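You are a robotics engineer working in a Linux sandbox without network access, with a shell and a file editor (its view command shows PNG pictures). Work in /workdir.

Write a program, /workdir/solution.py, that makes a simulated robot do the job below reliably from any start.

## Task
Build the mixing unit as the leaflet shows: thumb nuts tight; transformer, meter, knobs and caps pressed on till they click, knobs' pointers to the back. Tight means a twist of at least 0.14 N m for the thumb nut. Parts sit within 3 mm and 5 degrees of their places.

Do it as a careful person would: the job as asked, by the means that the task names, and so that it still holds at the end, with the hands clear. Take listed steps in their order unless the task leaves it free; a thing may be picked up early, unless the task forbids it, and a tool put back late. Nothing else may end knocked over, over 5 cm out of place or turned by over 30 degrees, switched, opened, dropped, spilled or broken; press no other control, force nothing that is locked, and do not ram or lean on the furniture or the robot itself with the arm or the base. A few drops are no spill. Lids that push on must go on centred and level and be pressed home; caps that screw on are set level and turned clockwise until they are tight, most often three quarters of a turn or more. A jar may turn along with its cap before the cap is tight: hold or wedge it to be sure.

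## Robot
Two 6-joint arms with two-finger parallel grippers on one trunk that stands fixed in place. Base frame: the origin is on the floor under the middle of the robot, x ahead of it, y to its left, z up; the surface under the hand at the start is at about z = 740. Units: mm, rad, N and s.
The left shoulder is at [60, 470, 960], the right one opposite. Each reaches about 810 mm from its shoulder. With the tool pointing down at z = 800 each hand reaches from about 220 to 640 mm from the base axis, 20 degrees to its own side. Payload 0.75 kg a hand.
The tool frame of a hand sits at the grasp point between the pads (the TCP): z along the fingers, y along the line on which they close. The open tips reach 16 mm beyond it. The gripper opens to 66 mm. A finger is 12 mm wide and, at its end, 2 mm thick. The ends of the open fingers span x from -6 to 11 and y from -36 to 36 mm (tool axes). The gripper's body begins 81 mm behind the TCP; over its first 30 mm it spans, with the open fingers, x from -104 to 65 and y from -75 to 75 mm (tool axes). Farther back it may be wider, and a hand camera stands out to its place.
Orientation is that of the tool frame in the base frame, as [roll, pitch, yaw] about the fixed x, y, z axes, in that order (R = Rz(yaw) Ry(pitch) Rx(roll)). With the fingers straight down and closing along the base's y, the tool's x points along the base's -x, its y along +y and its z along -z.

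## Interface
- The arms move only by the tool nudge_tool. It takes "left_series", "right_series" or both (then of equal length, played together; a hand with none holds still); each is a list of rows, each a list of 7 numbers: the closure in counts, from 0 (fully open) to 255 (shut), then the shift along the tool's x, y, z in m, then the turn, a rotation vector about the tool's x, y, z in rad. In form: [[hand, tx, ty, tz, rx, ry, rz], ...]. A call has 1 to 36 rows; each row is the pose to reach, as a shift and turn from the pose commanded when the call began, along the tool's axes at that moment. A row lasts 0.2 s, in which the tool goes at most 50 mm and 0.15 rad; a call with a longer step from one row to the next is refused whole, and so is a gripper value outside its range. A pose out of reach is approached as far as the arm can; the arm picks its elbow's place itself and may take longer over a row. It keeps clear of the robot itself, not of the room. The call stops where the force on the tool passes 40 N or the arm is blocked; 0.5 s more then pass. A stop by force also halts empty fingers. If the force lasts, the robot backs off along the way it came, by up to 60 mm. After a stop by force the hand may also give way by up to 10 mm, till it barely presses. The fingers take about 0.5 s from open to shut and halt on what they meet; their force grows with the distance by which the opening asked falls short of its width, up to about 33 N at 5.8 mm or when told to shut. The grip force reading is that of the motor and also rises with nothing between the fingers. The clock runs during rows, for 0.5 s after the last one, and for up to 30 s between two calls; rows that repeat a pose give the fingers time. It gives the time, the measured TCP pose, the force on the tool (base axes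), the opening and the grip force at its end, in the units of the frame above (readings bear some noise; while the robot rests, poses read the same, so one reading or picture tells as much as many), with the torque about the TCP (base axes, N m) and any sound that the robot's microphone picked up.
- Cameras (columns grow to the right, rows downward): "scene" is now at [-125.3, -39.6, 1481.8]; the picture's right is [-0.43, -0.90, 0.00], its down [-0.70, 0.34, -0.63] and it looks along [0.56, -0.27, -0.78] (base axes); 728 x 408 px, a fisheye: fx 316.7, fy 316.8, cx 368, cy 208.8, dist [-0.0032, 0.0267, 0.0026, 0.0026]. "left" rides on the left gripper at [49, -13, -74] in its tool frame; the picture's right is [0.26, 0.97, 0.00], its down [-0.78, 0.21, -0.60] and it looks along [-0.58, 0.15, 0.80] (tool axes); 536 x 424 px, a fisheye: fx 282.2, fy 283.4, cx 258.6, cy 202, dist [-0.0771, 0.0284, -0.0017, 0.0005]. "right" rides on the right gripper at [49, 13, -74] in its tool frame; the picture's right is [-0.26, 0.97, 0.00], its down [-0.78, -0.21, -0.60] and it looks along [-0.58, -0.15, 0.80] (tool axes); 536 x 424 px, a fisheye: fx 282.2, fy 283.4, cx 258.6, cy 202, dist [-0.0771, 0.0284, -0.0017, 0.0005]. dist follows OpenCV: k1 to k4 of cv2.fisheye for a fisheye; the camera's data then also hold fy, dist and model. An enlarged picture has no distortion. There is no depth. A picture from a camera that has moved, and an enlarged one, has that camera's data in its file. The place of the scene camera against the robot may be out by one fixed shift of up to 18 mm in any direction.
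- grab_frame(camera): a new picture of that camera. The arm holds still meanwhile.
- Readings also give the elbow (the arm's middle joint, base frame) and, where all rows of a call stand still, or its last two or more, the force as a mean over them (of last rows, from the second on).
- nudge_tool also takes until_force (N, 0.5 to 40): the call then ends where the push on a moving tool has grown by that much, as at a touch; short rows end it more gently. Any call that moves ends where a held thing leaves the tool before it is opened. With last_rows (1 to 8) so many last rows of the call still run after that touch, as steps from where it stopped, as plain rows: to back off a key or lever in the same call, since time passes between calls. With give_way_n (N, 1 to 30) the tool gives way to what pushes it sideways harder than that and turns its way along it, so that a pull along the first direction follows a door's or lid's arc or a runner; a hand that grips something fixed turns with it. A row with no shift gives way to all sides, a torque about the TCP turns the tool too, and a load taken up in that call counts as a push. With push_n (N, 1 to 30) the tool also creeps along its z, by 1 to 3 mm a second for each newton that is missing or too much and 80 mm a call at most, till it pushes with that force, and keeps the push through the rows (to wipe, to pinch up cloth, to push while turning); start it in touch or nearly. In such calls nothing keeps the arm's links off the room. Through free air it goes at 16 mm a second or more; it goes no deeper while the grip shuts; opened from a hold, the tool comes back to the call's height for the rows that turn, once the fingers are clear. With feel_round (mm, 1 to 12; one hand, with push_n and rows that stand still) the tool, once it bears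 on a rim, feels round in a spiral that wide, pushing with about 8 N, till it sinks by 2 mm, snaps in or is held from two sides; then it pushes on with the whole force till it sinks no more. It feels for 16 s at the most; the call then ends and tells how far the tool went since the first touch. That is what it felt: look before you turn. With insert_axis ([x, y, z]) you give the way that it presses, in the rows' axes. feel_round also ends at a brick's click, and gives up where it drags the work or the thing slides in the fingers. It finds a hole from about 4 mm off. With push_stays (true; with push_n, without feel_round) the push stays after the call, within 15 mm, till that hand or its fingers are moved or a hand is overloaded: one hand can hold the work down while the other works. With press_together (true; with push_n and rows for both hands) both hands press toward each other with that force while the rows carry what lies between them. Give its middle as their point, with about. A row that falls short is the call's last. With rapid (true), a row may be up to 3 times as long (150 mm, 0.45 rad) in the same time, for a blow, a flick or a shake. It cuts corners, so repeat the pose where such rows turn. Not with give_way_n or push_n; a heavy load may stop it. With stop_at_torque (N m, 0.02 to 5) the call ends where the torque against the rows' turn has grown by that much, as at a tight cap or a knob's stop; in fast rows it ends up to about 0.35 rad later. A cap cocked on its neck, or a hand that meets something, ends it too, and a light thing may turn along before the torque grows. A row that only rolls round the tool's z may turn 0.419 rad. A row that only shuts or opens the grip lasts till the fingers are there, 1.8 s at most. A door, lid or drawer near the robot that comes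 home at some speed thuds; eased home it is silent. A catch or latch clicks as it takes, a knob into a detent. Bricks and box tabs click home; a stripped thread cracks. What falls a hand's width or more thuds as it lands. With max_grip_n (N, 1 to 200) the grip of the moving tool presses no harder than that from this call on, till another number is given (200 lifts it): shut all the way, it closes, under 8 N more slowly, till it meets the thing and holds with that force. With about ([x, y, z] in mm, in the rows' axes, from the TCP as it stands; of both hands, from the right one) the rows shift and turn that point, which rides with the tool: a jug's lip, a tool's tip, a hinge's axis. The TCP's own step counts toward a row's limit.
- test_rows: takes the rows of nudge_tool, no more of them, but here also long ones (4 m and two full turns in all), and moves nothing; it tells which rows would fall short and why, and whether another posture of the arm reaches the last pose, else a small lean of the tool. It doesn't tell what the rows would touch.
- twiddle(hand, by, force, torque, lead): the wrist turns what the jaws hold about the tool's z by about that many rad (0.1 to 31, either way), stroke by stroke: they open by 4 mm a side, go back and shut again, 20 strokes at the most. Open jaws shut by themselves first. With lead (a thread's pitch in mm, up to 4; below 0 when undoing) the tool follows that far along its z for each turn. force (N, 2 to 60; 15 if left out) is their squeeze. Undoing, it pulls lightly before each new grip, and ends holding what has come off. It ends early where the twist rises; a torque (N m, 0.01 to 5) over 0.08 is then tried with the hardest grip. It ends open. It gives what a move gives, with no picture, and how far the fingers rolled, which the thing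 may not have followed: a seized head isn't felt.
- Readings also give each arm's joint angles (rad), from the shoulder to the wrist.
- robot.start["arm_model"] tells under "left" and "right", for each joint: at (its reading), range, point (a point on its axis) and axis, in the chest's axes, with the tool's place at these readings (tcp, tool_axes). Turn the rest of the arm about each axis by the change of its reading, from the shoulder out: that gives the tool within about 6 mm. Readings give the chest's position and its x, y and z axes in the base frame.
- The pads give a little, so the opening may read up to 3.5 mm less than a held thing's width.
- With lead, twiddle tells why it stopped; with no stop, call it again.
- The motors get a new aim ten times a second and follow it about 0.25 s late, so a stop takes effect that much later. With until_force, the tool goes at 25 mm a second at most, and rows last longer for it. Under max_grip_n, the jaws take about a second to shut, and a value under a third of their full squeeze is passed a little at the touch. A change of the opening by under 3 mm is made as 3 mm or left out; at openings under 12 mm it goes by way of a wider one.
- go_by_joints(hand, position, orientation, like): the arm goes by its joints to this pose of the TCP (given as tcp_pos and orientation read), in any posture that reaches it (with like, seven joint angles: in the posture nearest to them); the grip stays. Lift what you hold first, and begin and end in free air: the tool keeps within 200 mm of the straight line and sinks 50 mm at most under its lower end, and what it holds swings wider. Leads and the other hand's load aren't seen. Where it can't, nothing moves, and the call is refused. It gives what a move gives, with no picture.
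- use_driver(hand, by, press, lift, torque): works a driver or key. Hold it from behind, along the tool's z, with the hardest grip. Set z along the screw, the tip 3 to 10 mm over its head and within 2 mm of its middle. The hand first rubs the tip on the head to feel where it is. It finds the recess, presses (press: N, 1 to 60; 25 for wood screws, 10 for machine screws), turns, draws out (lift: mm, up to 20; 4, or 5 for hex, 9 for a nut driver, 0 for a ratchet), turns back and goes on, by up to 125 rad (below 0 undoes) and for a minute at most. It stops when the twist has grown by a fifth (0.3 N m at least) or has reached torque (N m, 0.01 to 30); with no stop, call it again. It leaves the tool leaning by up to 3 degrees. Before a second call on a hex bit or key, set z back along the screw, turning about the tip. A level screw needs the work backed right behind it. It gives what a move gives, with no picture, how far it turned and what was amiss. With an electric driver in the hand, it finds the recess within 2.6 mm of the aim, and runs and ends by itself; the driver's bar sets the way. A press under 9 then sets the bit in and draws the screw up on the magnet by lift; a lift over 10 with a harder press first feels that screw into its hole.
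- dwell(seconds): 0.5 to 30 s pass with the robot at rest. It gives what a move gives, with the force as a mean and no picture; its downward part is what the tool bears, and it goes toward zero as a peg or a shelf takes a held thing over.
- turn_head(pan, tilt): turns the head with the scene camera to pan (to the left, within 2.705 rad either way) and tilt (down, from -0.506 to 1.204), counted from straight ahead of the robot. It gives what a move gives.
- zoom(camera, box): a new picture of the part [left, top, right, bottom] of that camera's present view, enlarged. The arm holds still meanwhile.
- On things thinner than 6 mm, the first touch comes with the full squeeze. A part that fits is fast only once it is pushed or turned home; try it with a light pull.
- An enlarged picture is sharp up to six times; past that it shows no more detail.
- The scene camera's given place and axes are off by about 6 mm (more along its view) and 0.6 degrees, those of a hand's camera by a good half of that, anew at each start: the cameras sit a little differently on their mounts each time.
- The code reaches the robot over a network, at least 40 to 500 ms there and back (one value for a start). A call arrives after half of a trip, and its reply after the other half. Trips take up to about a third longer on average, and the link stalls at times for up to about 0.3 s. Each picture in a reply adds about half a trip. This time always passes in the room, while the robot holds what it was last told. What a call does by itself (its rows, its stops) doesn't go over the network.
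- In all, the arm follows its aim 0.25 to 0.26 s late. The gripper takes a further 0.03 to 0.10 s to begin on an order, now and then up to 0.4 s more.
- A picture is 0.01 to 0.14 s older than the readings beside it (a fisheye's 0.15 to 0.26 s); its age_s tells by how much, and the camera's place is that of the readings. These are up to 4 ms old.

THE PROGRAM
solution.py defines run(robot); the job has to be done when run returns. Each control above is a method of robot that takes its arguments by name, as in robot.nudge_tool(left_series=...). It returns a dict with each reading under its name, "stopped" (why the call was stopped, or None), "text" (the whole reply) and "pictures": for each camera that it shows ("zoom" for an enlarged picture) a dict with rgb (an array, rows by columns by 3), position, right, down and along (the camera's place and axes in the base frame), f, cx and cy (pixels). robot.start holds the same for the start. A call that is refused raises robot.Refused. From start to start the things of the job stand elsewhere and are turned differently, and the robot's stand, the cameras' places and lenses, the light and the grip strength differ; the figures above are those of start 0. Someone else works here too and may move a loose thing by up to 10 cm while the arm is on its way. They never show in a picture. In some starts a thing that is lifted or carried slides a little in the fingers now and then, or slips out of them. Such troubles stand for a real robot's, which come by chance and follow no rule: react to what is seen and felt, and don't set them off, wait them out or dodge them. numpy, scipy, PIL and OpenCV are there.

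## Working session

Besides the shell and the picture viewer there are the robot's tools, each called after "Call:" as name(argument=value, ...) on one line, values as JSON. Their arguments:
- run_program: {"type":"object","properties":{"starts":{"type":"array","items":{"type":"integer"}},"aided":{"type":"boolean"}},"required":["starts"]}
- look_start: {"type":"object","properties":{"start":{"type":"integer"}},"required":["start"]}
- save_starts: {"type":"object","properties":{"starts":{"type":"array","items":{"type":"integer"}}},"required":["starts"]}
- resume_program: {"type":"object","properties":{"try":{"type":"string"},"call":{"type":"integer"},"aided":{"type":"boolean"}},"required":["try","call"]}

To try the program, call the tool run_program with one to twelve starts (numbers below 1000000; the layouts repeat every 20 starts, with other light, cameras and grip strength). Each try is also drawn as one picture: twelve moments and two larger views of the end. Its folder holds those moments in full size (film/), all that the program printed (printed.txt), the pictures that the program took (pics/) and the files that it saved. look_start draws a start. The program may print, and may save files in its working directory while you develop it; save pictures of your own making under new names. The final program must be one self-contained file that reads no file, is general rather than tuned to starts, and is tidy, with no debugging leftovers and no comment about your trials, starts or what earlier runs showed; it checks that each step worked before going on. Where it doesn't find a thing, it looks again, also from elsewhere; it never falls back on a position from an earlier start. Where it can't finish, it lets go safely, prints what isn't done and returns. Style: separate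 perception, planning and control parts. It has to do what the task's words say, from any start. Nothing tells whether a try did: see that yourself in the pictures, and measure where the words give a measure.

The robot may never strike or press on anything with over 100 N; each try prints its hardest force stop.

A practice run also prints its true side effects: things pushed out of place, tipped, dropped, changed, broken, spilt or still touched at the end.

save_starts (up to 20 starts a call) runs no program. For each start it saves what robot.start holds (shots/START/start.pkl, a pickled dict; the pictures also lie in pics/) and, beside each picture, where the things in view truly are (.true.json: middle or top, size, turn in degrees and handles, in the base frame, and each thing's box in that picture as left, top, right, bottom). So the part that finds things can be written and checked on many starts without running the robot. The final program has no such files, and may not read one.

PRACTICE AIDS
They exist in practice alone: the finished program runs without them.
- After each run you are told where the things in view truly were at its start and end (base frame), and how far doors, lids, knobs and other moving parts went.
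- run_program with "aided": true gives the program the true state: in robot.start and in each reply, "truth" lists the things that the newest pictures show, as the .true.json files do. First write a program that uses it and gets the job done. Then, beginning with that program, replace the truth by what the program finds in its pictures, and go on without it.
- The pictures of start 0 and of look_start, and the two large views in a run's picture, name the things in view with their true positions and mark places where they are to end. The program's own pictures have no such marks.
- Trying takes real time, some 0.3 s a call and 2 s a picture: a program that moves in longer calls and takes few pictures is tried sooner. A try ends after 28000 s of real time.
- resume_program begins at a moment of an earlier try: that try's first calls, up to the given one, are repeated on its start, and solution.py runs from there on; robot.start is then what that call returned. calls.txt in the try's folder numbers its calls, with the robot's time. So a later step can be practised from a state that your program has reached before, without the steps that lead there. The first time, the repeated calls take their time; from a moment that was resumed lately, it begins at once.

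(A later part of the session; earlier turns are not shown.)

```bash
cd /workdir && ls && wc -l src/*.py dev/*.py && cat dev/tail.py && cat dev/e9.py
```

```text
__pycache__
backup
dev
pics
runs
shots
solution.py
src
start0
   112 src/a_geometry.py
   108 src/b_shape.py
   254 src/c_things.py
   279 src/d_vision.py
    96 src/f_kinematics.py
    91 src/g_cameras.py
   128 src/h_control.py
    51 src/i_survey.py
   166 src/j_parts.py
   140 src/k_planning.py
   115 src/m_bench.py
    87 dev/base0.py
     4 dev/build.py
    26 dev/e1.py
    38 dev/e2.py
    31 dev/e3.py
    26 dev/e4.py
    13 dev/e5.py
    23 dev/e6.py
    30 dev/e7.py
    42 dev/e8.py
    33 dev/e9.py
    35 dev/g1.py
    14 dev/g10.py
    23 dev/g11.py
     4 dev/g12.py
    11 dev/g13.py
    19 dev/g14.py
    17 dev/g15.py
    17 dev/g16.py
    15 dev/g2.py
    59 dev/g3.py
    20 dev/g4.py
    33 dev/g5.py
    18 dev/g6.py
    28 dev/g7.py
    31 dev/g8.py
    19 dev/g9.py
     7 dev/h1.py
     3 dev/h2.py
    15 dev/h3.py
    10 dev/h4.py
    34 dev/h5.py
    13 dev/h6.py
    30 dev/h7.py
    12 dev/lay.py
    37 dev/lib.py
    16 dev/mont.py
    13 dev/rect.py
    48 dev/tail.py
  2494 total
# ---- dev harness ----
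import pickle, time, sys, os, io, traceback
np.set_printoptions(precision=2, suppress=True, linewidth=170)
_out = open('out.txt', 'w')
T0 = time.time()
def log(*a):
    import builtins
    builtins.print(f'[{RB.n if RB else 0} {time.time()-T0:.0f}s]', *a, file=_out, flush=True)
RB = None
class Rob:
    def __init__(s, r):
        s.r = r; s.start = r.start; s.Refused = r.Refused; s.n = 0; s.truth = {}; s.note(r.start); s.shots = []
    def note(s, reply):
        s.lasttruth = reply.get('truth') or getattr(s, 'lasttruth', [])
    def __getattr__(s, k):
        f = getattr(s.r, k)
        def call(**kw):
            s.n += 1
            r = f(**kw); s.note(r)
            ex = [l for l in r['text'].split('\n') if not l.startswith(('left', 'right', 'chest', 'head', 't:', 'stops so', 'every row'))]
            if ex and k not in ('grab_frame', 'zoom'): log('   >>', k, ' | '.join(ex)[:400])
            return r
        return call
def wrapped(robot):
    global RB
    RB = Rob(robot); return RB
def truth(name): return [t for t in RB.lasttruth if t['name'] == name]
def dump(name, obj): pickle.dump(obj, open(name, 'wb'))
def plain(p): return dict(rgb=p.rgb, f=p.f[0], fy=p.f[1], cx=p.centre[0], cy=p.centre[1], dist=p.dist, model='fisheye' if p.dist is not None else None, camera=p.camera.copy())
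def overlay(p, items, name):
    im = np.ascontiguousarray(p.rgb[..., ::-1]).copy()
    for k, (shape, T) in enumerate(items):
        for u in Outline(shape, T, p, 3000).pixels: cv2.circle(im, (int(u[0]*16), int(u[1]*16)), 9, [(255,0,255),(0,255,255),(255,255,0)][k%3], -1, cv2.LINE_AA, 4)
    cv2.imwrite(name, im)
def _known():
    g = globals(); d = {k: v for k, v in g.items() if isinstance(v, type) and v.__module__ == Shape.__module__ or (k.isupper() and type(v).__name__ in ('Shape', 'Kind'))}
    d['ROBOT'] = RB; return d
def checkpoint(name, obj):
    ids = {id(v): k for k, v in _known().items()}
    class P(pickle.Pickler):
        def persistent_id(s, o): return ids.get(id(o))
    with open(name + '.ck', 'wb') as f: P(f).dump((RB.n, obj))
    log('CHECKPOINT', name, 'call', RB.n)
def restore(path):
    d = _known()
    class U(pickle.Unpickler):
        def persistent_load(s, k): return d[k]
    RB.n, obj = U(open(path, 'rb')).load(); return obj
SC = [1, 1, 1, 1e3, 1e3, 1e3]
def tip_pose(R, point): return pose(R, point - R @ (4, 0, TIP))
def sight(b, arm, name, T, sigma=(3, 3, 3, .012, .012, .012), reach=14, save=None):
    w = b.camera[arm.name].wide()
    f = locate(FIXTURES[name][0], T, [w], sigma, reach)
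    if save: overlay(w, [(FIXTURES[name][0], f.T)], save)
    return f
def run(robot):
    robot = wrapped(robot); b = restore('/workdir/runs/011_start106/setup.ck'); arm = b.right
    B = b.fixtures['board']
    for k, (pt, width, R) in enumerate([((-40, -74, 5), 15.7, tool_axes(0)), ((-14, -28, 6), 11.7, rx(12 * DEG) @ tool_axes(0, 30 * DEG, 0)), ((-14, 8, 6), 11.7, tool_axes(0, 20 * DEG, 0))]):
        G = tip_pose(R, np.array(pt)); T = B @ G
        log('grip', k, 'room', joint_room(arm, T), arm_room(arm, T, b.obstacles()), finger_room(T, width + 10, b.obstacles()))
        up = -T[:3, 2]
        if k == 0: b.travel(arm, shifted(T, EZ * 60))
        else: arm.glide(shifted(T, EZ * 60))
        arm.open_to(width + 12)
        f = sight(b, arm, 'board', B); log('sight', round(f.score, 2), difference(f.T, B) * SC, f.sigma * SC); T = f.T @ G
        for h in (25, 10, 4, 0):
            arm.glide(shifted(T, EZ * h)); log('  glide', h, difference(arm.tool, shifted(T, EZ * h)) * SC, arm.reading('contact_force'))
        f = sight(b, arm, 'board', f.T); log('sight low', round(f.score, 2), difference(arm.tool, f.T @ G) * SC); B0 = f.T
        log('shut', arm.shut(), arm.reading('grasp_force'))
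        f = sight(b, arm, 'board', f.T, save=f'g{k}a.png'); H0 = inv(arm.tool) @ f.T; log('shut moved board', round(f.score, 2), difference(f.T, B0) * SC)
        for h in (4, 10, 25):
            arm.glide(shifted(T, EZ * h), learn=False)
            f = sight(b, arm, 'board', arm.tool @ (H0 if h == 4 else H), (3, 3, 3, .1, .1, .03), 20, save=f'g{k}b{h}.png'); H = inv(arm.tool) @ f.T
            log('  lifted', h, round(f.score, 2), 'in hand', difference(f.T @ pose(p=pt), arm.tool @ H0 @ pose(p=pt)) * SC, 'tool', difference(arm.tool, shifted(T, EZ * h)) * SC, arm.reading('contact_force'), arm.opening)
        robot.dwell(seconds=8)
        f = sight(b, arm, 'board', arm.tool @ H, (3, 3, 3, .1, .1, .03), 20)
        log('  dwelt', round(f.score, 2), 'in hand', difference(f.T @ pose(p=pt), arm.tool @ H0 @ pose(p=pt)) * SC)
        for h in (10, 4, 0): arm.glide(shifted(T, EZ * h), learn=False)
        arm.open_to(width + 12); arm.glide(shifted(T, EZ * 60))
        f = sight(b, arm, 'board', B); log('after', round(f.score, 2), difference(f.T, B) * SC); B = b.fixtures['board'] = laid_flat(f.T)
```

```bash
cd /workdir && cat src/a_geometry.py src/c_things.py
```

```text
from functools import cached_property

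import cv2
import numpy as np
from scipy.spatial import ConvexHull
from scipy.spatial.transform import Rotation

# =====================================================================================
# Geometry. Lengths are in mm, angles in rad, poses are 4 x 4 matrices.
# =====================================================================================

EX, EY, EZ = np.eye(3)
DEG = np.pi / 180


def pose(R=np.eye(3), p=(0, 0, 0)):
    T = np.eye(4)
    T[:3, :3] = R
    T[:3, 3] = p
    return T


def inv(T):
    return pose(T[:3, :3].T, -T[:3, :3].T @ T[:3, 3])


def apply(T, points):
    return np.asarray(points, float) @ T[:3, :3].T + T[:3, 3]


def unit(v):
    v = np.asarray(v, float)
    return v / (np.linalg.norm(v, axis=-1, keepdims=True) + 1e-12)


def norm(v):
    return float(np.linalg.norm(v))


def grid(*axes):
    return np.stack(np.meshgrid(*axes), -1).reshape(-1, len(axes))


def rot(vector):
    return cv2.Rodrigues(np.asarray(vector, float))[0]


def rotvec(R):
    return Rotation.from_matrix(R[:3, :3]).as_rotvec()


def rx(a):
    return rot(EX * a)


def ry(a):
    return rot(EY * a)


def rz(a):
    return rot(EZ * a)


def wrap(a, period=2 * np.pi):
    return (a + period / 2) % period - period / 2


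def heading(v):
    return float(np.arctan2(v[1], v[0]))


def angle_between(a, b):
    return float(np.arccos(np.clip(unit(a) @ unit(b), -1, 1)))


def turn_onto(a, b):
    """The least rotation that takes direction a to direction b."""
    return rot(unit(np.cross(a, b)) * angle_between(a, b))


def shifted(T, d):
    return pose(T[:3, :3], T[:3, 3] + d)


def turned(T, R, about):
    return pose(R @ T[:3, :3], R @ (T[:3, 3] - about) + about)


def flat_pose(x, y, z, yaw=0.0):
    return pose(rz(yaw), (x, y, z))


def blend(A, B, share):
    R = rot(rotvec(B[:3, :3] @ A[:3, :3].T) * share) @ A[:3, :3]
    return pose(R, A[:3, 3] + (B[:3, 3] - A[:3, 3]) * share)


def gap(A, B):
    """Distance and angle between two poses."""
    return norm(A[:3, 3] - B[:3, 3]), norm(rotvec(A[:3, :3] @ B[:3, :3].T))


def difference(A, B):
    """The shift and the turn, in base axes, that lead from pose B to pose A."""
    return np.r_[A[:3, 3] - B[:3, 3], rotvec(A[:3, :3] @ B[:3, :3].T)]


def twists(origins, axes, point):
    """How a point shifts and turns per unit of turn about each axis: one column an axis."""
    return np.c_[np.cross(axes, point - origins), axes].T


# =====================================================================================
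# The kit, the hand and the workplace. In a thing's own frame x points to the back,
# y to the left and z up, from the middle of its underside.
# =====================================================================================

TABLE_TOP = 740.0
MAT_TOP = 748.0
MAT_SIZE = (339.0, 878.5)
TABLE_AREA = ((-215.0, -482.0), (160.0, 530.0))
CHANNELS = {"red": 80.0, "yellow": 44.0, "green": 8.0, "blue": -28.0}
GAIN_X = 22.0
MASTER_AT = (-40.0, -74.0)
METER_AT = (28.0, -74.0)
TRANSFORMER_AT = (58.0, 26.0)
FADER_X = -38.0
TANG_X = dict(zip(CHANNELS, (-46.7, -31.0, -53.0, -37.0)))
STUDS = [(77.0, 117.0), (-77.0, -117.0), (77.0, -117.0), (-77.0, 117.0)]
PEGS = [(66.0, 97.0), (66.0, -97.0), (-66.0, 97.0)]
POTS = [(GAIN_X, y) for y in CHANNELS.values()] + [MASTER_AT]
BOARD_LEVEL, PEG_TOP, PANEL_LEVEL, STUD_TOP = 11.0, 17.0, 43.0, 55.0
CASE_RIM, BOARD_THICKNESS, PANEL_THICKNESS = 42.3, 1.6, 2.5
SHAFT_TOP, TANG_TOP = 46.5, 47.5


def mat_shape():
    s = Shape(8.0)
    s.box(0, 0, TABLE_TOP - MAT_TOP, 0, *MAT_SIZE, edges="tb")
    return s


def case_shape():
    s = Shape(2.5)
    a, b, wall, top, floor = 89.7, 129.6, 2.3, CASE_RIM, 5.6
    s.box(0, 0, 0, floor, 2 * a, 2 * b, edges="")
    for j in (1, -1):
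        s.box(0, j * (b - wall / 2), 0, top, 2 * a, wall, edges="")
        s.box(j * (a - wall / 2), 0, 0, top, wall, 2 * b, edges="")
        for i in (1, -1):
            s.line((i * a, j * b, 3), (i * a, j * b, top))
            s.cylinder(i * 66, j * 97, floor, BOARD_LEVEL, 11.7, edges="tb")
    for x, y in STUDS:
        s.cylinder(x, y, floor, PANEL_LEVEL, 10.3, edges="ts")
        s.cylinder(x, y, PANEL_LEVEL, STUD_TOP - 1, 4.9, edges="s")
        s.circle(x, y, STUD_TOP, 3.0)
    for x, y in PEGS:
        s.cylinder(x, y, BOARD_LEVEL, PEG_TOP - 1, 5.9, edges="s")
        s.circle(x, y, PEG_TOP, 5.0)
    s.rectangle(0, 0, top, 2 * a, 2 * b)
    s.rectangle(0, 0, top, 2 * (a - wall), 2 * (b - wall))
    s.rectangle(0, 0, floor, 2 * (a - wall), 2 * (b - wall), weight=0.3)
    s.rectangle(0, 0, 3.3, 2 * a, 2 * b, weight=0.3)
    s.loop([(-a - 0.3, y, z) for y, z in ((60, 16.1), (-60, 16.1), (-60, 31), (60, 31))], facing=-EX)
    return s


def board_shape():
    s = Shape(2.5)
    z = BOARD_THICKNESS
    s.box(0, 0, 0, z, 150, 210, edges="t")
    for x, y in PEGS:
        s.circle(x, y, z, 7.2, facing=EZ)
    for x, y in POTS:
        s.box(x, y, z, 16.6, 15.7, 15.7)
        s.cylinder(x, y, 16.6, 34.9, 8.1)
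        s.cylinder(x, y, 34.9, SHAFT_TOP - 1, 5.7, edges="s")
        s.circle(x, y, SHAFT_TOP, 3.7)
    for colour, y in CHANNELS.items():
        s.box(FADER_X, y, z, 18.6, 59.7, 11.7)
        s.box(TANG_X[colour], y, 18.6, 38.2, 9.0, 2.1, edges="ts")
        s.box(TANG_X[colour], y, 38.2, TANG_TOP, 4.2, 2.1, edges="ts")
        s.cylinder(4, y - 12, z, 11, 5.5)
    s.cylinder(*TRANSFORMER_AT, z, 8.4, 28.8, edges="tb")
    s.circle(*TRANSFORMER_AT, 8.4, 22.6)
    x, y = METER_AT
    a, b, wall, slit = 15.3, 19.3, 2.8, 5.1
    for j in (1, -1):
        s.box(x, y + j * (b - wall / 2), z, 9.1, 2 * a, wall, edges="")
        for i in (1, -1):
            s.box(x + i * (a - wall / 2), y + j * (b + slit) / 2, z, 9.1, wall, b - slit, edges="")
        for level in (z, 9.1):
            s.loop([(x + u, y + j * v, level) for u, v in (
                (a, slit), (a, b), (-a, b), (-a, slit), (wall - a, slit), (wall - a, b - wall),
                (a - wall, b - wall), (a - wall, slit))])
    return s


def panel_shape():
    s = Shape(2.5)
    z = PANEL_THICKNESS
    s.box(0, 0, 0, z, 180, 260, edges="t")
    for x, y in STUDS:
        s.circle(x, y, z, 5.9, facing=EZ)
    for x, y in POTS:
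        s.circle(x, y, z, 10.2, facing=EZ)
    for y in CHANNELS.values():
        s.rectangle(-40, y, z, 51.8, 4.6, facing=EZ)
        s.rectangle(50.4, y - 0.27, z, 14, 28, facing=EZ)
        s.rectangle(-75.75, y - 0.27, z, 8.3, 28, facing=EZ)
    s.rectangle(*METER_AT, z, 26.5, 34.5, facing=EZ)
    for y in (117, -117):
        s.box(0, y, 28.5, 36.5, 72, 8, edges="")
        for x in (32, -32):
            s.cylinder(x, y, z, 28.5, 8, edges="s")
    return s


def room_shape():
    """The table, the door jamb on its left and the leaflet, in the frame of the mat."""
    s = Shape(1.0)
    s.box(0, 0, -500, TABLE_TOP - MAT_TOP, 2000, 2000, edges="")
    s.box(0, 0, -500, 0, *MAT_SIZE, edges="")
    s.box(465, 640, -500, 1500, 1000, 168, edges="")
    s.box(270, 0, 0, 215, 200, 340, edges="")
    return s


def stand_shape():
    s = Shape(1.0)
    s.box(-200, 0, 0, 835, 790, 1400, edges="")
    return s


MAT, CASE, BOARD, PANEL = mat_shape(), case_shape(), board_shape(), panel_shape()
ROOM, STAND = room_shape(), stand_shape()


class Kind:
    """A kind of small part.

    Its plain body, a box or a cylinder from the height low to the top, is what a search looks for. The whole
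    shape then tells which way round the part is; a turn by period about its axis leaves it as it was.
    """

    def __init__(self, name, size, colours, period, add_details, is_round=True, low=0.0):
        self.name, self.colours, self.period, self.is_round, self.low = name, colours, period, is_round, low
        self.size = np.array(size, float)
        self.height = size[2]
        self.middle = np.array([0, 0, (low + self.height) / 2])
        self.plain, self.shape = Shape(1.5), Shape(0.8)
        if not period:
            add_details(self.plain, size[0], self.height)
        elif is_round:
            self.plain.cylinder(0, 0, 0, self.height, size[0])
        else:
            self.plain.box(0, 0, 0, self.height, *size[:2])
        add_details(self.shape, size[0], self.height)
        spins = np.arange(0, period, 5 * DEG if is_round else np.pi) if period else [0]
        self.turns = np.array([[turned(np.eye(4), rx(flip) @ rz(spin), self.middle) for spin in spins]
                               for flip in (0, np.pi)])
        self.skin = self.shape.edge_points(EX * 1e3)[::2]

    def resting_turns(self):
        """How the plain body may lie on a level top, up to a turn about the upright."""
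        turns = [np.eye(3), rx(np.pi / 2)] + [ry(np.pi / 2)] * (not self.is_round)
        return turns + [R @ rx(np.pi) for R in turns] * (self.low > 0)


def nut_details(s, diameter, top):
    s.cylinder(0, 0, 3.9, top, diameter)
    s.cylinder(0, 0, 0, 3.9, 14.4)
    for z, facing in ((top, EZ), (0, -EZ)):
        s.circle(0, 0, z, 5.5, facing=facing)
        s.mark(grid([-4, 4], [-4, 0, 4], [z]), z * EZ, facing)


def transformer_details(s, diameter, top):
    s.cylinder(0, 0, 1.5, top - 1, diameter, edges="ts", weight=0.6)
    s.circle(0, 0, 1.5, diameter, facing=EZ, weight=0.4)
    s.cylinder(0, 0, top - 1, top, diameter - 2, edges="t")
    s.cylinder(0, 0, 0, 1.5, diameter - 2.5, edges="")
    s.circle(0, 0, 0, diameter - 2.5, facing=-EZ)


def knob_details(s, diameter, top):
    r = diameter / 2
    s.cylinder(0, 0, 0, top - 1, diameter)
    s.cylinder(0, 0, top - 1, top, diameter - 2, edges="t", weight=0.7)
    s.circle(0, 0, 0, 6.7, facing=-EZ)
    s.rectangle((r - 1) / 2, 0, top + 0.3, r - 1, 2.2, facing=EZ, weight=2.0)
    pointer, stripe = grid(np.linspace(2, r - 2.5, 4), [0], [top]), grid([r], [0], np.linspace(5, 13, 3))
    for side in (1, -1):
        s.line((r + 0.2, side * 1.1, 2), (r + 0.2, side * 1.1, top - 2), facing=EX)
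        s.mark(pointer, pointer + side * 2.5 * EY, EZ)
        s.mark(stripe, stripe @ rz(side * 3 / r), EX)


def cap_details(s, length, top):
    s.box(0, 0, 0, 9.8, length, 15, edges="sb")
    s.rectangle(0, 0, 9.8, length, 15, weight=0.6)
    s.box(0, 0, 9.8, top - 0.3, length - 0.3, 14.5, edges="ts")
    s.rectangle(0, 0, top + 0.2, 2.1, 13, facing=EZ, weight=2.0)
    s.rectangle(0, 0, 0, 7.2, 3.5, facing=-EZ, weight=0.5)
    stripe = grid([0], np.linspace(-5, 5, 4), [top])
    for side in (1, -1):
        s.mark(stripe, stripe + side * 3 * EX, EZ)


def meter_details(s, depth, top):
    s.box(0, 0, 0.3, top - 0.4, depth, 31.4)
    s.rectangle(1, 0, top - 0.2, 18, 29, facing=EZ)
    across = np.linspace(-12, 12, 12)
    s.mark(grid([8], across, [top]), grid([-9.8], across, [top]), EZ)


NUT = Kind("thumb nut", (21.55, 21.55, 13), ("orange", "yellow"), 0, nut_details, low=4)
TRANSFORMER = Kind("transformer", (21.85, 21.85, 24), ("orange", "yellow"), 0, transformer_details)
METER = Kind("meter", (23.4, 31.4, 33.8), ("black",), 2 * np.pi, meter_details, is_round=False)
MASTER = Kind("master knob", (27.8, 27.8, 17), ("black",), 2 * np.pi, knob_details)
KNOB = Kind("gain knob", (19.85, 19.85, 17), tuple(CHANNELS), 2 * np.pi, knob_details)
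CAP = Kind("fader cap", (21.6, 15, 15), tuple(CHANNELS), np.pi, cap_details, is_round=False)
KINDS = (NUT, TRANSFORMER, METER, MASTER, KNOB, CAP)

TIP = 17.5
FULL_OPENING = 66.0


def finger_point(side, opening, x, z, outward=0.0):
    """A point on or behind the inner face of a finger, in the tool's frame."""
    return np.array([x - 0.75 + 0.0043 * z, side * (opening / 2 + 0.14 + 0.099 * (16 - z) + 0.008 * x + outward), z])


def finger_blocks(side, opening):
    """The corners of two convex blocks that enclose a finger."""
    tip = [(9.1, TIP, 0), (-1, TIP, 0), (9.1, TIP, 1.6), (-1, TIP, 1.6)]
    waist = [(18.3, -30, 0), (-17.6, -30, 0), (18.3, -30, 18.4), (-17.6, -30, 12)]
    root = [(28, -46, 0), (28, -46, 18), (-25, -50, 0), (22, -81, 0), (22, -81, 18), (-25, -81, 0), (-25, -81, 18)]
    return [np.array([finger_point(side, opening, *c) for c in corners]) for corners in (tip + waist, waist + root)]


def fingers_shape(opening):
    s = Shape(1.0)
    for side in (1, -1):
        def at(*place):
            return finger_point(side, opening, *place)
        inward = -side * EY
        s.line(at(9.09, 17.97), at(-1, 17.88), facing=inward)
        s.line(at(-1, 17.88), at(-24.5, -50), facing=inward)
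        s.line(at(2.82, 0.1), at(-13.8, -48), facing=inward)
        s.line(at(2.82, 0.1), at(9.9, -36), facing=inward)
        s.line(at(9.09, 17.97), at(18.3, -30), facing=inward, weight=0.3)
        s.line(at(9.09, 17.97, 1.57), at(15.54, -15.6, 13.35), weight=0.5)
    return s


def hand_shape(opening):
    """What the hand hides from its own camera."""
    s = Shape(1.0)
    for side in (1, -1):
        for corners in finger_blocks(side, opening):
            s.block(corners)
    s.box(-45, 0, -130, -72, 130, 150, edges="")
    return s
```

```bash
cd /workdir && cat src/f_kinematics.py src/g_cameras.py src/h_control.py src/i_survey.py
```

```text
# =====================================================================================
# The arm's geometry, and the calibration that tells where a hand truly is
# =====================================================================================

UPPER_ARM, FOREARM, HAND, ELBOW_OFFSET = 305.9, 300.0, 199.8, 0.1965
JOINT_RANGE = np.array([[-3.054, 3.054], [-1.815, 1.222], [0.035, 3.107],
                        [-3.054, 3.054], [-1.833, 2.199], [-3.054, 3.054]])
DOWN = np.diag([-1.0, 1.0, -1.0])


def tool_axes(yaw, lean=0.0, towards=0.0):
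    """Fingers down and turned by yaw, then leaned so that the tips point towards a heading."""
    return rz(towards) @ ry(-lean) @ rz(yaw - towards) @ DOWN


class Linkage:
    """The joints of one arm, as its readings have them."""

    def __init__(self, name):
        self.sense = 1 if name == "right" else -1
        self.shoulder = np.array([60.0, -470.0 * self.sense, 960.0])

    def frames(self, q):
        """A point on each joint's axis, the axes, and the pose of the tool."""
        s = self.sense
        waist = rz(s * q[0])
        elbow = self.shoulder + waist @ ry(q[1] + ELBOW_OFFSET)[:, 2] * UPPER_ARM
        forearm = waist @ ry(q[1] + q[2])
        wrist = elbow + forearm[:, 2] * FOREARM
        hand = forearm @ rz(s * q[3]) @ ry(q[4])
        origins = np.array([self.shoulder, self.shoulder, elbow, wrist, wrist, wrist])
        axes = np.array([s * EZ, waist[:, 1], waist[:, 1], s * forearm[:, 2], hand[:, 1], s * hand[:, 2]])
        return origins, axes, pose(hand @ rz(s * q[5]), wrist + hand[:, 2] * HAND)

    def forward(self, q):
        return self.frames(q)[2]

    def wrist_offset(self, T):
        return T[:3, 3] - T[:3, 2] * HAND - self.shoulder

    def inverse(self, T):
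        """The joint angles for a pose; one out of reach gets the stretched arm."""
        w = self.wrist_offset(T)
        d = norm(w)
        bend = np.arccos(np.clip((d * d - UPPER_ARM ** 2 - FOREARM ** 2) / (2 * UPPER_ARM * FOREARM), -1, 1))
        rise = np.arccos(w[2] / d) - np.arctan2(FOREARM * np.sin(bend), UPPER_ARM + FOREARM * np.cos(bend))
        W = (rz(heading(w)) @ ry(rise + bend)).T @ T[:3, :3]
        s = self.sense
        return np.array([s * heading(w), rise - ELBOW_OFFSET, bend + ELBOW_OFFSET, s * heading(W[:, 2]),
                         np.arccos(np.clip(W[2, 2], -1, 1)), s * np.arctan2(W[2, 1], -W[2, 0])])

    def weight_levers(self, q):
        """About the torque, in N m, that the arm's own weight puts on each joint."""
        origins, axes, T = self.frames(q)
        masses = [(0.8, origins[1:3].mean(0), 2), (0.9, origins[2:4].mean(0), 3), (0.9, apply(T, (-15, 0, -110)), 6)]
        return sum(-9.81e-3 * mass * twists(origins, axes, centre)[2] * (np.arange(6) < joints)
                   for mass, centre, joints in masses)


class Calibration:
    """The errors between an arm's readings and the truth: of its foot, its joints, its sag and its hand."""

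    SPREAD = np.r_[[8, 8, 5], [0.01] * 3, [0.01, 0.015, 0.015, 0.03, 0.04, 0.04],
                   [1e-6, 0.001, 0.002, 0.01, 0.01, 1e-6], [3, 3, 2], [0.03] * 3]

    def __init__(self, linkage):
        self.linkage = linkage
        self.errors = np.zeros(len(self.SPREAD))

    def true_pose(self, q, errors=None):
        foot, offsets, sag, hand = (self.errors if errors is None else errors).reshape(4, 6)
        T = self.linkage.forward(q + offsets + sag * self.linkage.weight_levers(q)) @ pose(rot(hand[3:]), hand[:3])
        return shifted(turned(T, rot(foot[3:]), self.linkage.shoulder), foot[:3])

    def joints_for(self, T):
        read = T
        for _ in range(3):
            q = self.linkage.inverse(read)
            read = self.linkage.forward(q) @ inv(self.true_pose(q)) @ T
        return self.linkage.inverse(read)

    def learn(self, sightings, camera_in_tool):
        """Fits the errors to pairs of joint angles and true camera poses; gives each pair's misfit in mm."""
        def misfits(errors):
            return np.array([difference(self.true_pose(q, errors) @ camera_in_tool, camera)
                             for q, camera in sightings]) * (1, 1, 1, 250, 250, 250)

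        for scale in (np.inf, 10, 4, 2):
            r = misfits(self.errors)
            J = np.stack([(misfits(self.errors + d) - r).ravel() * 1e3 for d in np.diag(self.SPREAD) * 1e-3], 1)
            w = np.repeat(4 / (1 + (r ** 2).sum(1) / scale ** 2), 6)
            self.errors -= self.SPREAD * np.linalg.solve(J.T @ (J * w[:, None]) + np.eye(J.shape[1]),
                                                         J.T @ (w * r.ravel()) + self.errors / self.SPREAD)
        return np.linalg.norm(misfits(self.errors), axis=1)


# =====================================================================================
# Perception: the cameras, and where they truly are
# =====================================================================================


def given_pose(data):
    u, _, v = np.linalg.svd(np.c_[data["right"], data["down"], data["along"]])
    return pose(u @ v, data["position"])


class Camera:
    """The scene camera. Its correction turns the pose that the robot gives for it into the true one."""

    def __init__(self, robot, name):
        self.robot, self.name = robot, name
        self.correction = np.eye(4)
        self.blockers = []

    def _picture(self, data):
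        picture = Picture(data, self.correction @ given_pose(data))
        picture.blockers = list(self.blockers)
        return picture

    def _grab(self):
        return self.robot.grab_frame(camera=self.name)["pictures"][self.name]

    def wide(self):
        return self._picture(self._grab())

    def enlarged(self, wide, point, width):
        """The surroundings of a point in the newest wide picture, about width mm across."""
        half = max(width / 2 / norm(point - wide.camera[:3, 3]) * wide.f[0], 30)
        centre = np.clip(wide.project(point), 20, wide.size - 20)
        box = np.r_[np.maximum(centre - half, 0), np.minimum(centre + half, wide.size - 1)]
        return self._picture(self.robot.zoom(camera=self.name, box=box.astype(int).tolist())["pictures"]["zoom"])

    def correct(self, change, pictures):
        self.correction = change @ self.correction
        for picture in pictures:
            picture.camera = change @ picture.camera


class HandCamera(Camera):
    """The camera on a hand. It finds its own place on the hand from the fingers in its picture."""

    def __init__(self, robot, arm):
        super().__init__(robot, arm.name)
        self.arm = arm
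        self.given_mount = inv(arm.read) @ given_pose(robot.start["pictures"][arm.name])
        self.mount = self.given_mount

    def _grab(self):
        for _ in range(3):
            data = super()._grab()
            read = given_pose(data) @ inv(self.given_mount)
            moved = gap(read, self.arm.read)[0]
            self.arm.read = read
            if moved < 0.8:
                break
        tool = self.arm.tool
        self.correction = tool @ self.mount @ inv(given_pose(data))
        self.blockers = [(hand_shape(self.arm.opening), tool, 1.0)]
        return data

    def finger_view(self):
        """Pictures of the fingers in the frame of the tool, with the opening."""
        wide = self.wide()
        tool = self.arm.tool
        pictures = [wide, self.enlarged(wide, apply(tool, (0, 0, 0)), 40 + self.arm.opening)]
        for picture in pictures:
            picture.camera, picture.blockers = inv(tool) @ picture.camera, []
        return fingers_shape(self.arm.opening), pictures

    def find_mount(self, views):
        """Sets the mount from views of the fingers; gives how well they fit."""
        eye = self.mount[:3, 3]
        sigma = [4, 4, 4, 0.01, 0.01, 0.01]
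        shape, pictures = views[0]
        along = unit(-eye)
        T = max((fit_edges(shape, start, pictures[:1], sigma, (9, 6, 4, 3), eye, np.eye(4))
                 for depth in (-7, -2.5, 2.5, 7)
                 for start in slide_to_edges(shape, pose(p=along * depth), pictures[0], 30)),
                key=lambda f: f.score).T
        fits = [fit_edges(shape, T, pictures, sigma, (8, 5, 3), eye, np.eye(4)) for shape, pictures in views]
        weights = [np.linalg.inv(f.covariance) for f in fits]
        mean = np.linalg.solve(sum(weights), sum(w @ difference(f.T @ pose(p=eye), pose(p=eye))
                                                 for w, f in zip(weights, fits)))
        self.mount = inv(shifted(turned(np.eye(4), rot(mean[3:]), eye), mean[:3])) @ self.mount
        return min(f.score for f in fits)


# =====================================================================================
# Control: moving one soft arm to true poses
# =====================================================================================

STIFFNESS = np.array([90.0, 330.0, 300.0, 25.0, 130.0, 10.0])
ROW_SHIFT, ROW_TURN, MOST_ROWS = 48.0, 0.14, 36


class Arm:
    """One arm with its hand. Its joints stop short of their aims, so each move allows for that lag."""

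    def __init__(self, robot, name):
        self.robot, self.name = robot, name
        self.linkage = Linkage(name)
        self.calibration = Calibration(self.linkage)
        self.reply = robot.start
        self.read = self.aim = self._read_pose()
        self.closure = 0
        self.trim = np.zeros((2, 6))
        self.clicks = 0

    def reading(self, key):
        return self.reply[f"{self.name}_{key}"]

    def _read_pose(self):
        return pose(Rotation.from_euler("xyz", self.reading("orientation")).as_matrix(), self.reading("tcp_pos"))

    def _take(self, reply, aim):
        """Notes a reply; gives whether the call ran to its end."""
        self.reply = reply
        self.read = self._read_pose()
        self.aim = self.read if reply["stopped"] or aim is None else aim
        self.clicks += "click" in reply["text"].lower()
        return not reply["stopped"]

    @property
    def joints(self):
        return self.linkage.inverse(self.read)

    @property
    def tool(self):
        return self.calibration.true_pose(self.joints)

    @property
    def opening(self):
        return self.reading("opening")

    def lag(self, q, way):
        """Where each joint comes to rest against its aim when it moves this way (1, -1, or 0 for unknown)."""
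        reach = norm(self.linkage.wrist_offset(self.linkage.forward(q))[:2])
        middle = np.array([0, 4.5 + 0.0335 * reach, 5, 0, 0, 0]) * 1e-3
        friction = np.array([2.2, 4.5 + 0.018 * reach, 7, 4, 6, 3.5]) * 1e-3
        return middle - way * friction + ((1 + way) * self.trim[0] + (1 - way) * self.trim[1]) / 2

    def send(self, aims, **options):
        """Runs rows to these commanded poses, with more rows where a step is too long."""
        path = [self.aim]
        for T in aims:
            shift, turn = gap(T, path[-1])
            n = int(max(shift / ROW_SHIFT, turn / ROW_TURN)) + 1
            path += [blend(path[-1], T, k / n) for k in range(1, n + 1)]
        for first in range(1, len(path), MOST_ROWS):
            chunk = path[first:first + MOST_ROWS]
            rows = [[int(self.closure), *(D[:3, 3] / 1000).tolist(), *rotvec(D).tolist()]
                    for D in inv(self.aim) @ np.array(chunk)]
            if not self._take(self.robot.nudge_tool(**{f"{self.name}_series": rows}, **options), chunk[-1]):
                return False
        return True

    def swing(self, q):
        """Goes through free air by the joints."""
        way = np.tanh((q - self.joints) / 0.05)
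        aim = self.linkage.forward(q - self.lag(q, way))
        return self._take(self.robot.go_by_joints(
            hand=self.name, position=aim[:3, 3].tolist(),
            orientation=Rotation.from_matrix(aim[:3, :3]).as_euler("xyz").tolist(),
            like=np.insert(q, 2, 0.0).tolist()), aim)

    def follow(self, path, slack=np.full(6, 1e-3), extra=0.0, learn=True, **options):
        """Leads the joints along a path; a joint with less than its slack to go keeps its aim."""
        last = self.joints
        lag = last - self.linkage.inverse(self.aim)
        aims = []
        way = np.zeros(6)
        for q in path:
            moves = np.abs(q - last) > slack / len(path)
            way = np.where(moves, np.sign(q - last), way)
            before, lag = lag, np.where(moves, self.lag(q, way), lag)
            if not aims and np.abs(lag - before).max() > 0.008:
                aims.append(last - lag)
            aims.append(q - lag + extra * (way != 0))
            last = q
        done = self.send([self.linkage.forward(q) for q in aims + aims[-1:]], **options)
        if done and learn:
            miss = self.joints - last
            self.trim = np.clip(self.trim + 0.7 * miss * np.array([way > 0, way < 0]), -0.03, 0.03)
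        return done

    def glide(self, T, stride=25.0, tilt=0.008, point=(0, 0, 12), **options):
        """Goes straight to a true pose. The wrist may stay off by tilt; the given point of the tool may not."""
        start, q = self.tool, self.joints
        shift, turn = gap(T, start)
        shares = np.linspace(0, 1, int(max(shift / stride, turn * 250 / stride)) + 2)[1:]
        path = np.array([self.calibration.joints_for(blend(start, T, share)) for share in shares])
        spared = (q - path[-1])[3:] * (np.abs(q - path[-1])[3:] < tilt * np.array([1, 0.4, 1]))
        origins, axes, read = self.linkage.frames(path[-1])
        J = twists(origins, axes, apply(read, point))[:3]
        made_up = np.linalg.solve(J[:, :3].T @ J[:, :3] + 100 * np.eye(3), -J[:, :3].T @ J[:, 3:] @ spared)
        path += shares[:, None] * np.r_[made_up, spared]
        return self.follow(path, np.array([0.5, 1.2, 0.8, 1, 1, 1]) * 1e-3, **options)

    def miss(self, T, point=(0, 0, 12)):
        """How far a point of the tool is from where it is at pose T."""
        return apply(self.tool, point) - apply(T, point)

    def descend(self, T, heights, **options):
        """Comes down on a true pose by way of these heights over it, setting itself right at each."""
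        return all(self.glide(shifted(T, EZ * height), **options) for height in heights)

    def open_to(self, opening):
        self.closure = int(np.clip(round(255 * (1 - opening / FULL_OPENING)), 0, 255))
        return self.send([self.aim] * 3)

    def shut(self):
        self.open_to(0.0)
        return self.opening


# =====================================================================================
# Perception: the survey of the table from the head
# =====================================================================================

FIXTURES = {"case": (CASE, (179.4, 259.2), CASE_RIM), "board": (BOARD, (150, 210), BOARD_THICKNESS),
            "panel": (PANEL, (180, 260), PANEL_THICKNESS)}
FLAT = [5, 5, 0.05, 1e-4, 1e-4, 0.03]


def nearest_first(pictures, point):
    """The pictures that show a point, the one with it nearest to its middle first."""
    return sorted((p for p in pictures if p.inside(p.project(point), -80)),
                  key=lambda p: norm(p.project(point) - p.size / 2))


def find_mat(wide):
    fits = [locate(MAT, T, [wide], [12, 12, 12, 0.012, 0.012, 0.03], 4)
            for T in rectangles_in(wide, MAT_TOP, MAT_SIZE, (450, -250), 750, cell=5.0)]
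    return max(fits, key=lambda f: f.score)


def find_fixture(name, wide, tiles, mat, sigma):
    """The best fit of the case, the board or the panel that lies anywhere on the mat."""
    shape, size, rim = FIXTURES[name]
    level = mat[2, 3]
    fits = []
    for T in rectangles_in(wide, level + rim, size, mat[:3, 3], 560, keep=5, cell=4.0):
        for half_turn in (0, np.pi):
            start = shifted(T, -rim * EZ) @ pose(rz(half_turn))
            views = nearest_first(tiles, start[:3, 3])
            if views:
                fits.append(locate(shape, start, views, sigma, 12))
            if fits and fits[-1].score > 0.8:
                return fits[-1]
    return max(fits, key=lambda f: f.score, default=None)


def levelling(resting, eye):
    """The change of the world that puts these sizes and poses level on top of the mat."""
    points = np.vstack([apply(T, [(i * size[0] / 2, j * size[1] / 2, 0) for i in (1, -1) for j in (1, -1)])
                        for size, T in resting])
    middle = points.mean(0)
    normal = np.linalg.svd(points - middle)[2][2]
    change = turned(np.eye(4), turn_onto(normal * np.sign(normal[2]), EZ), eye)
    return shifted(change, EZ * (MAT_TOP - apply(change, middle)[2]))


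def laid_flat(T, level=MAT_TOP):
    return flat_pose(T[0, 3], T[1, 3], level, heading(T[:, 0]))
```

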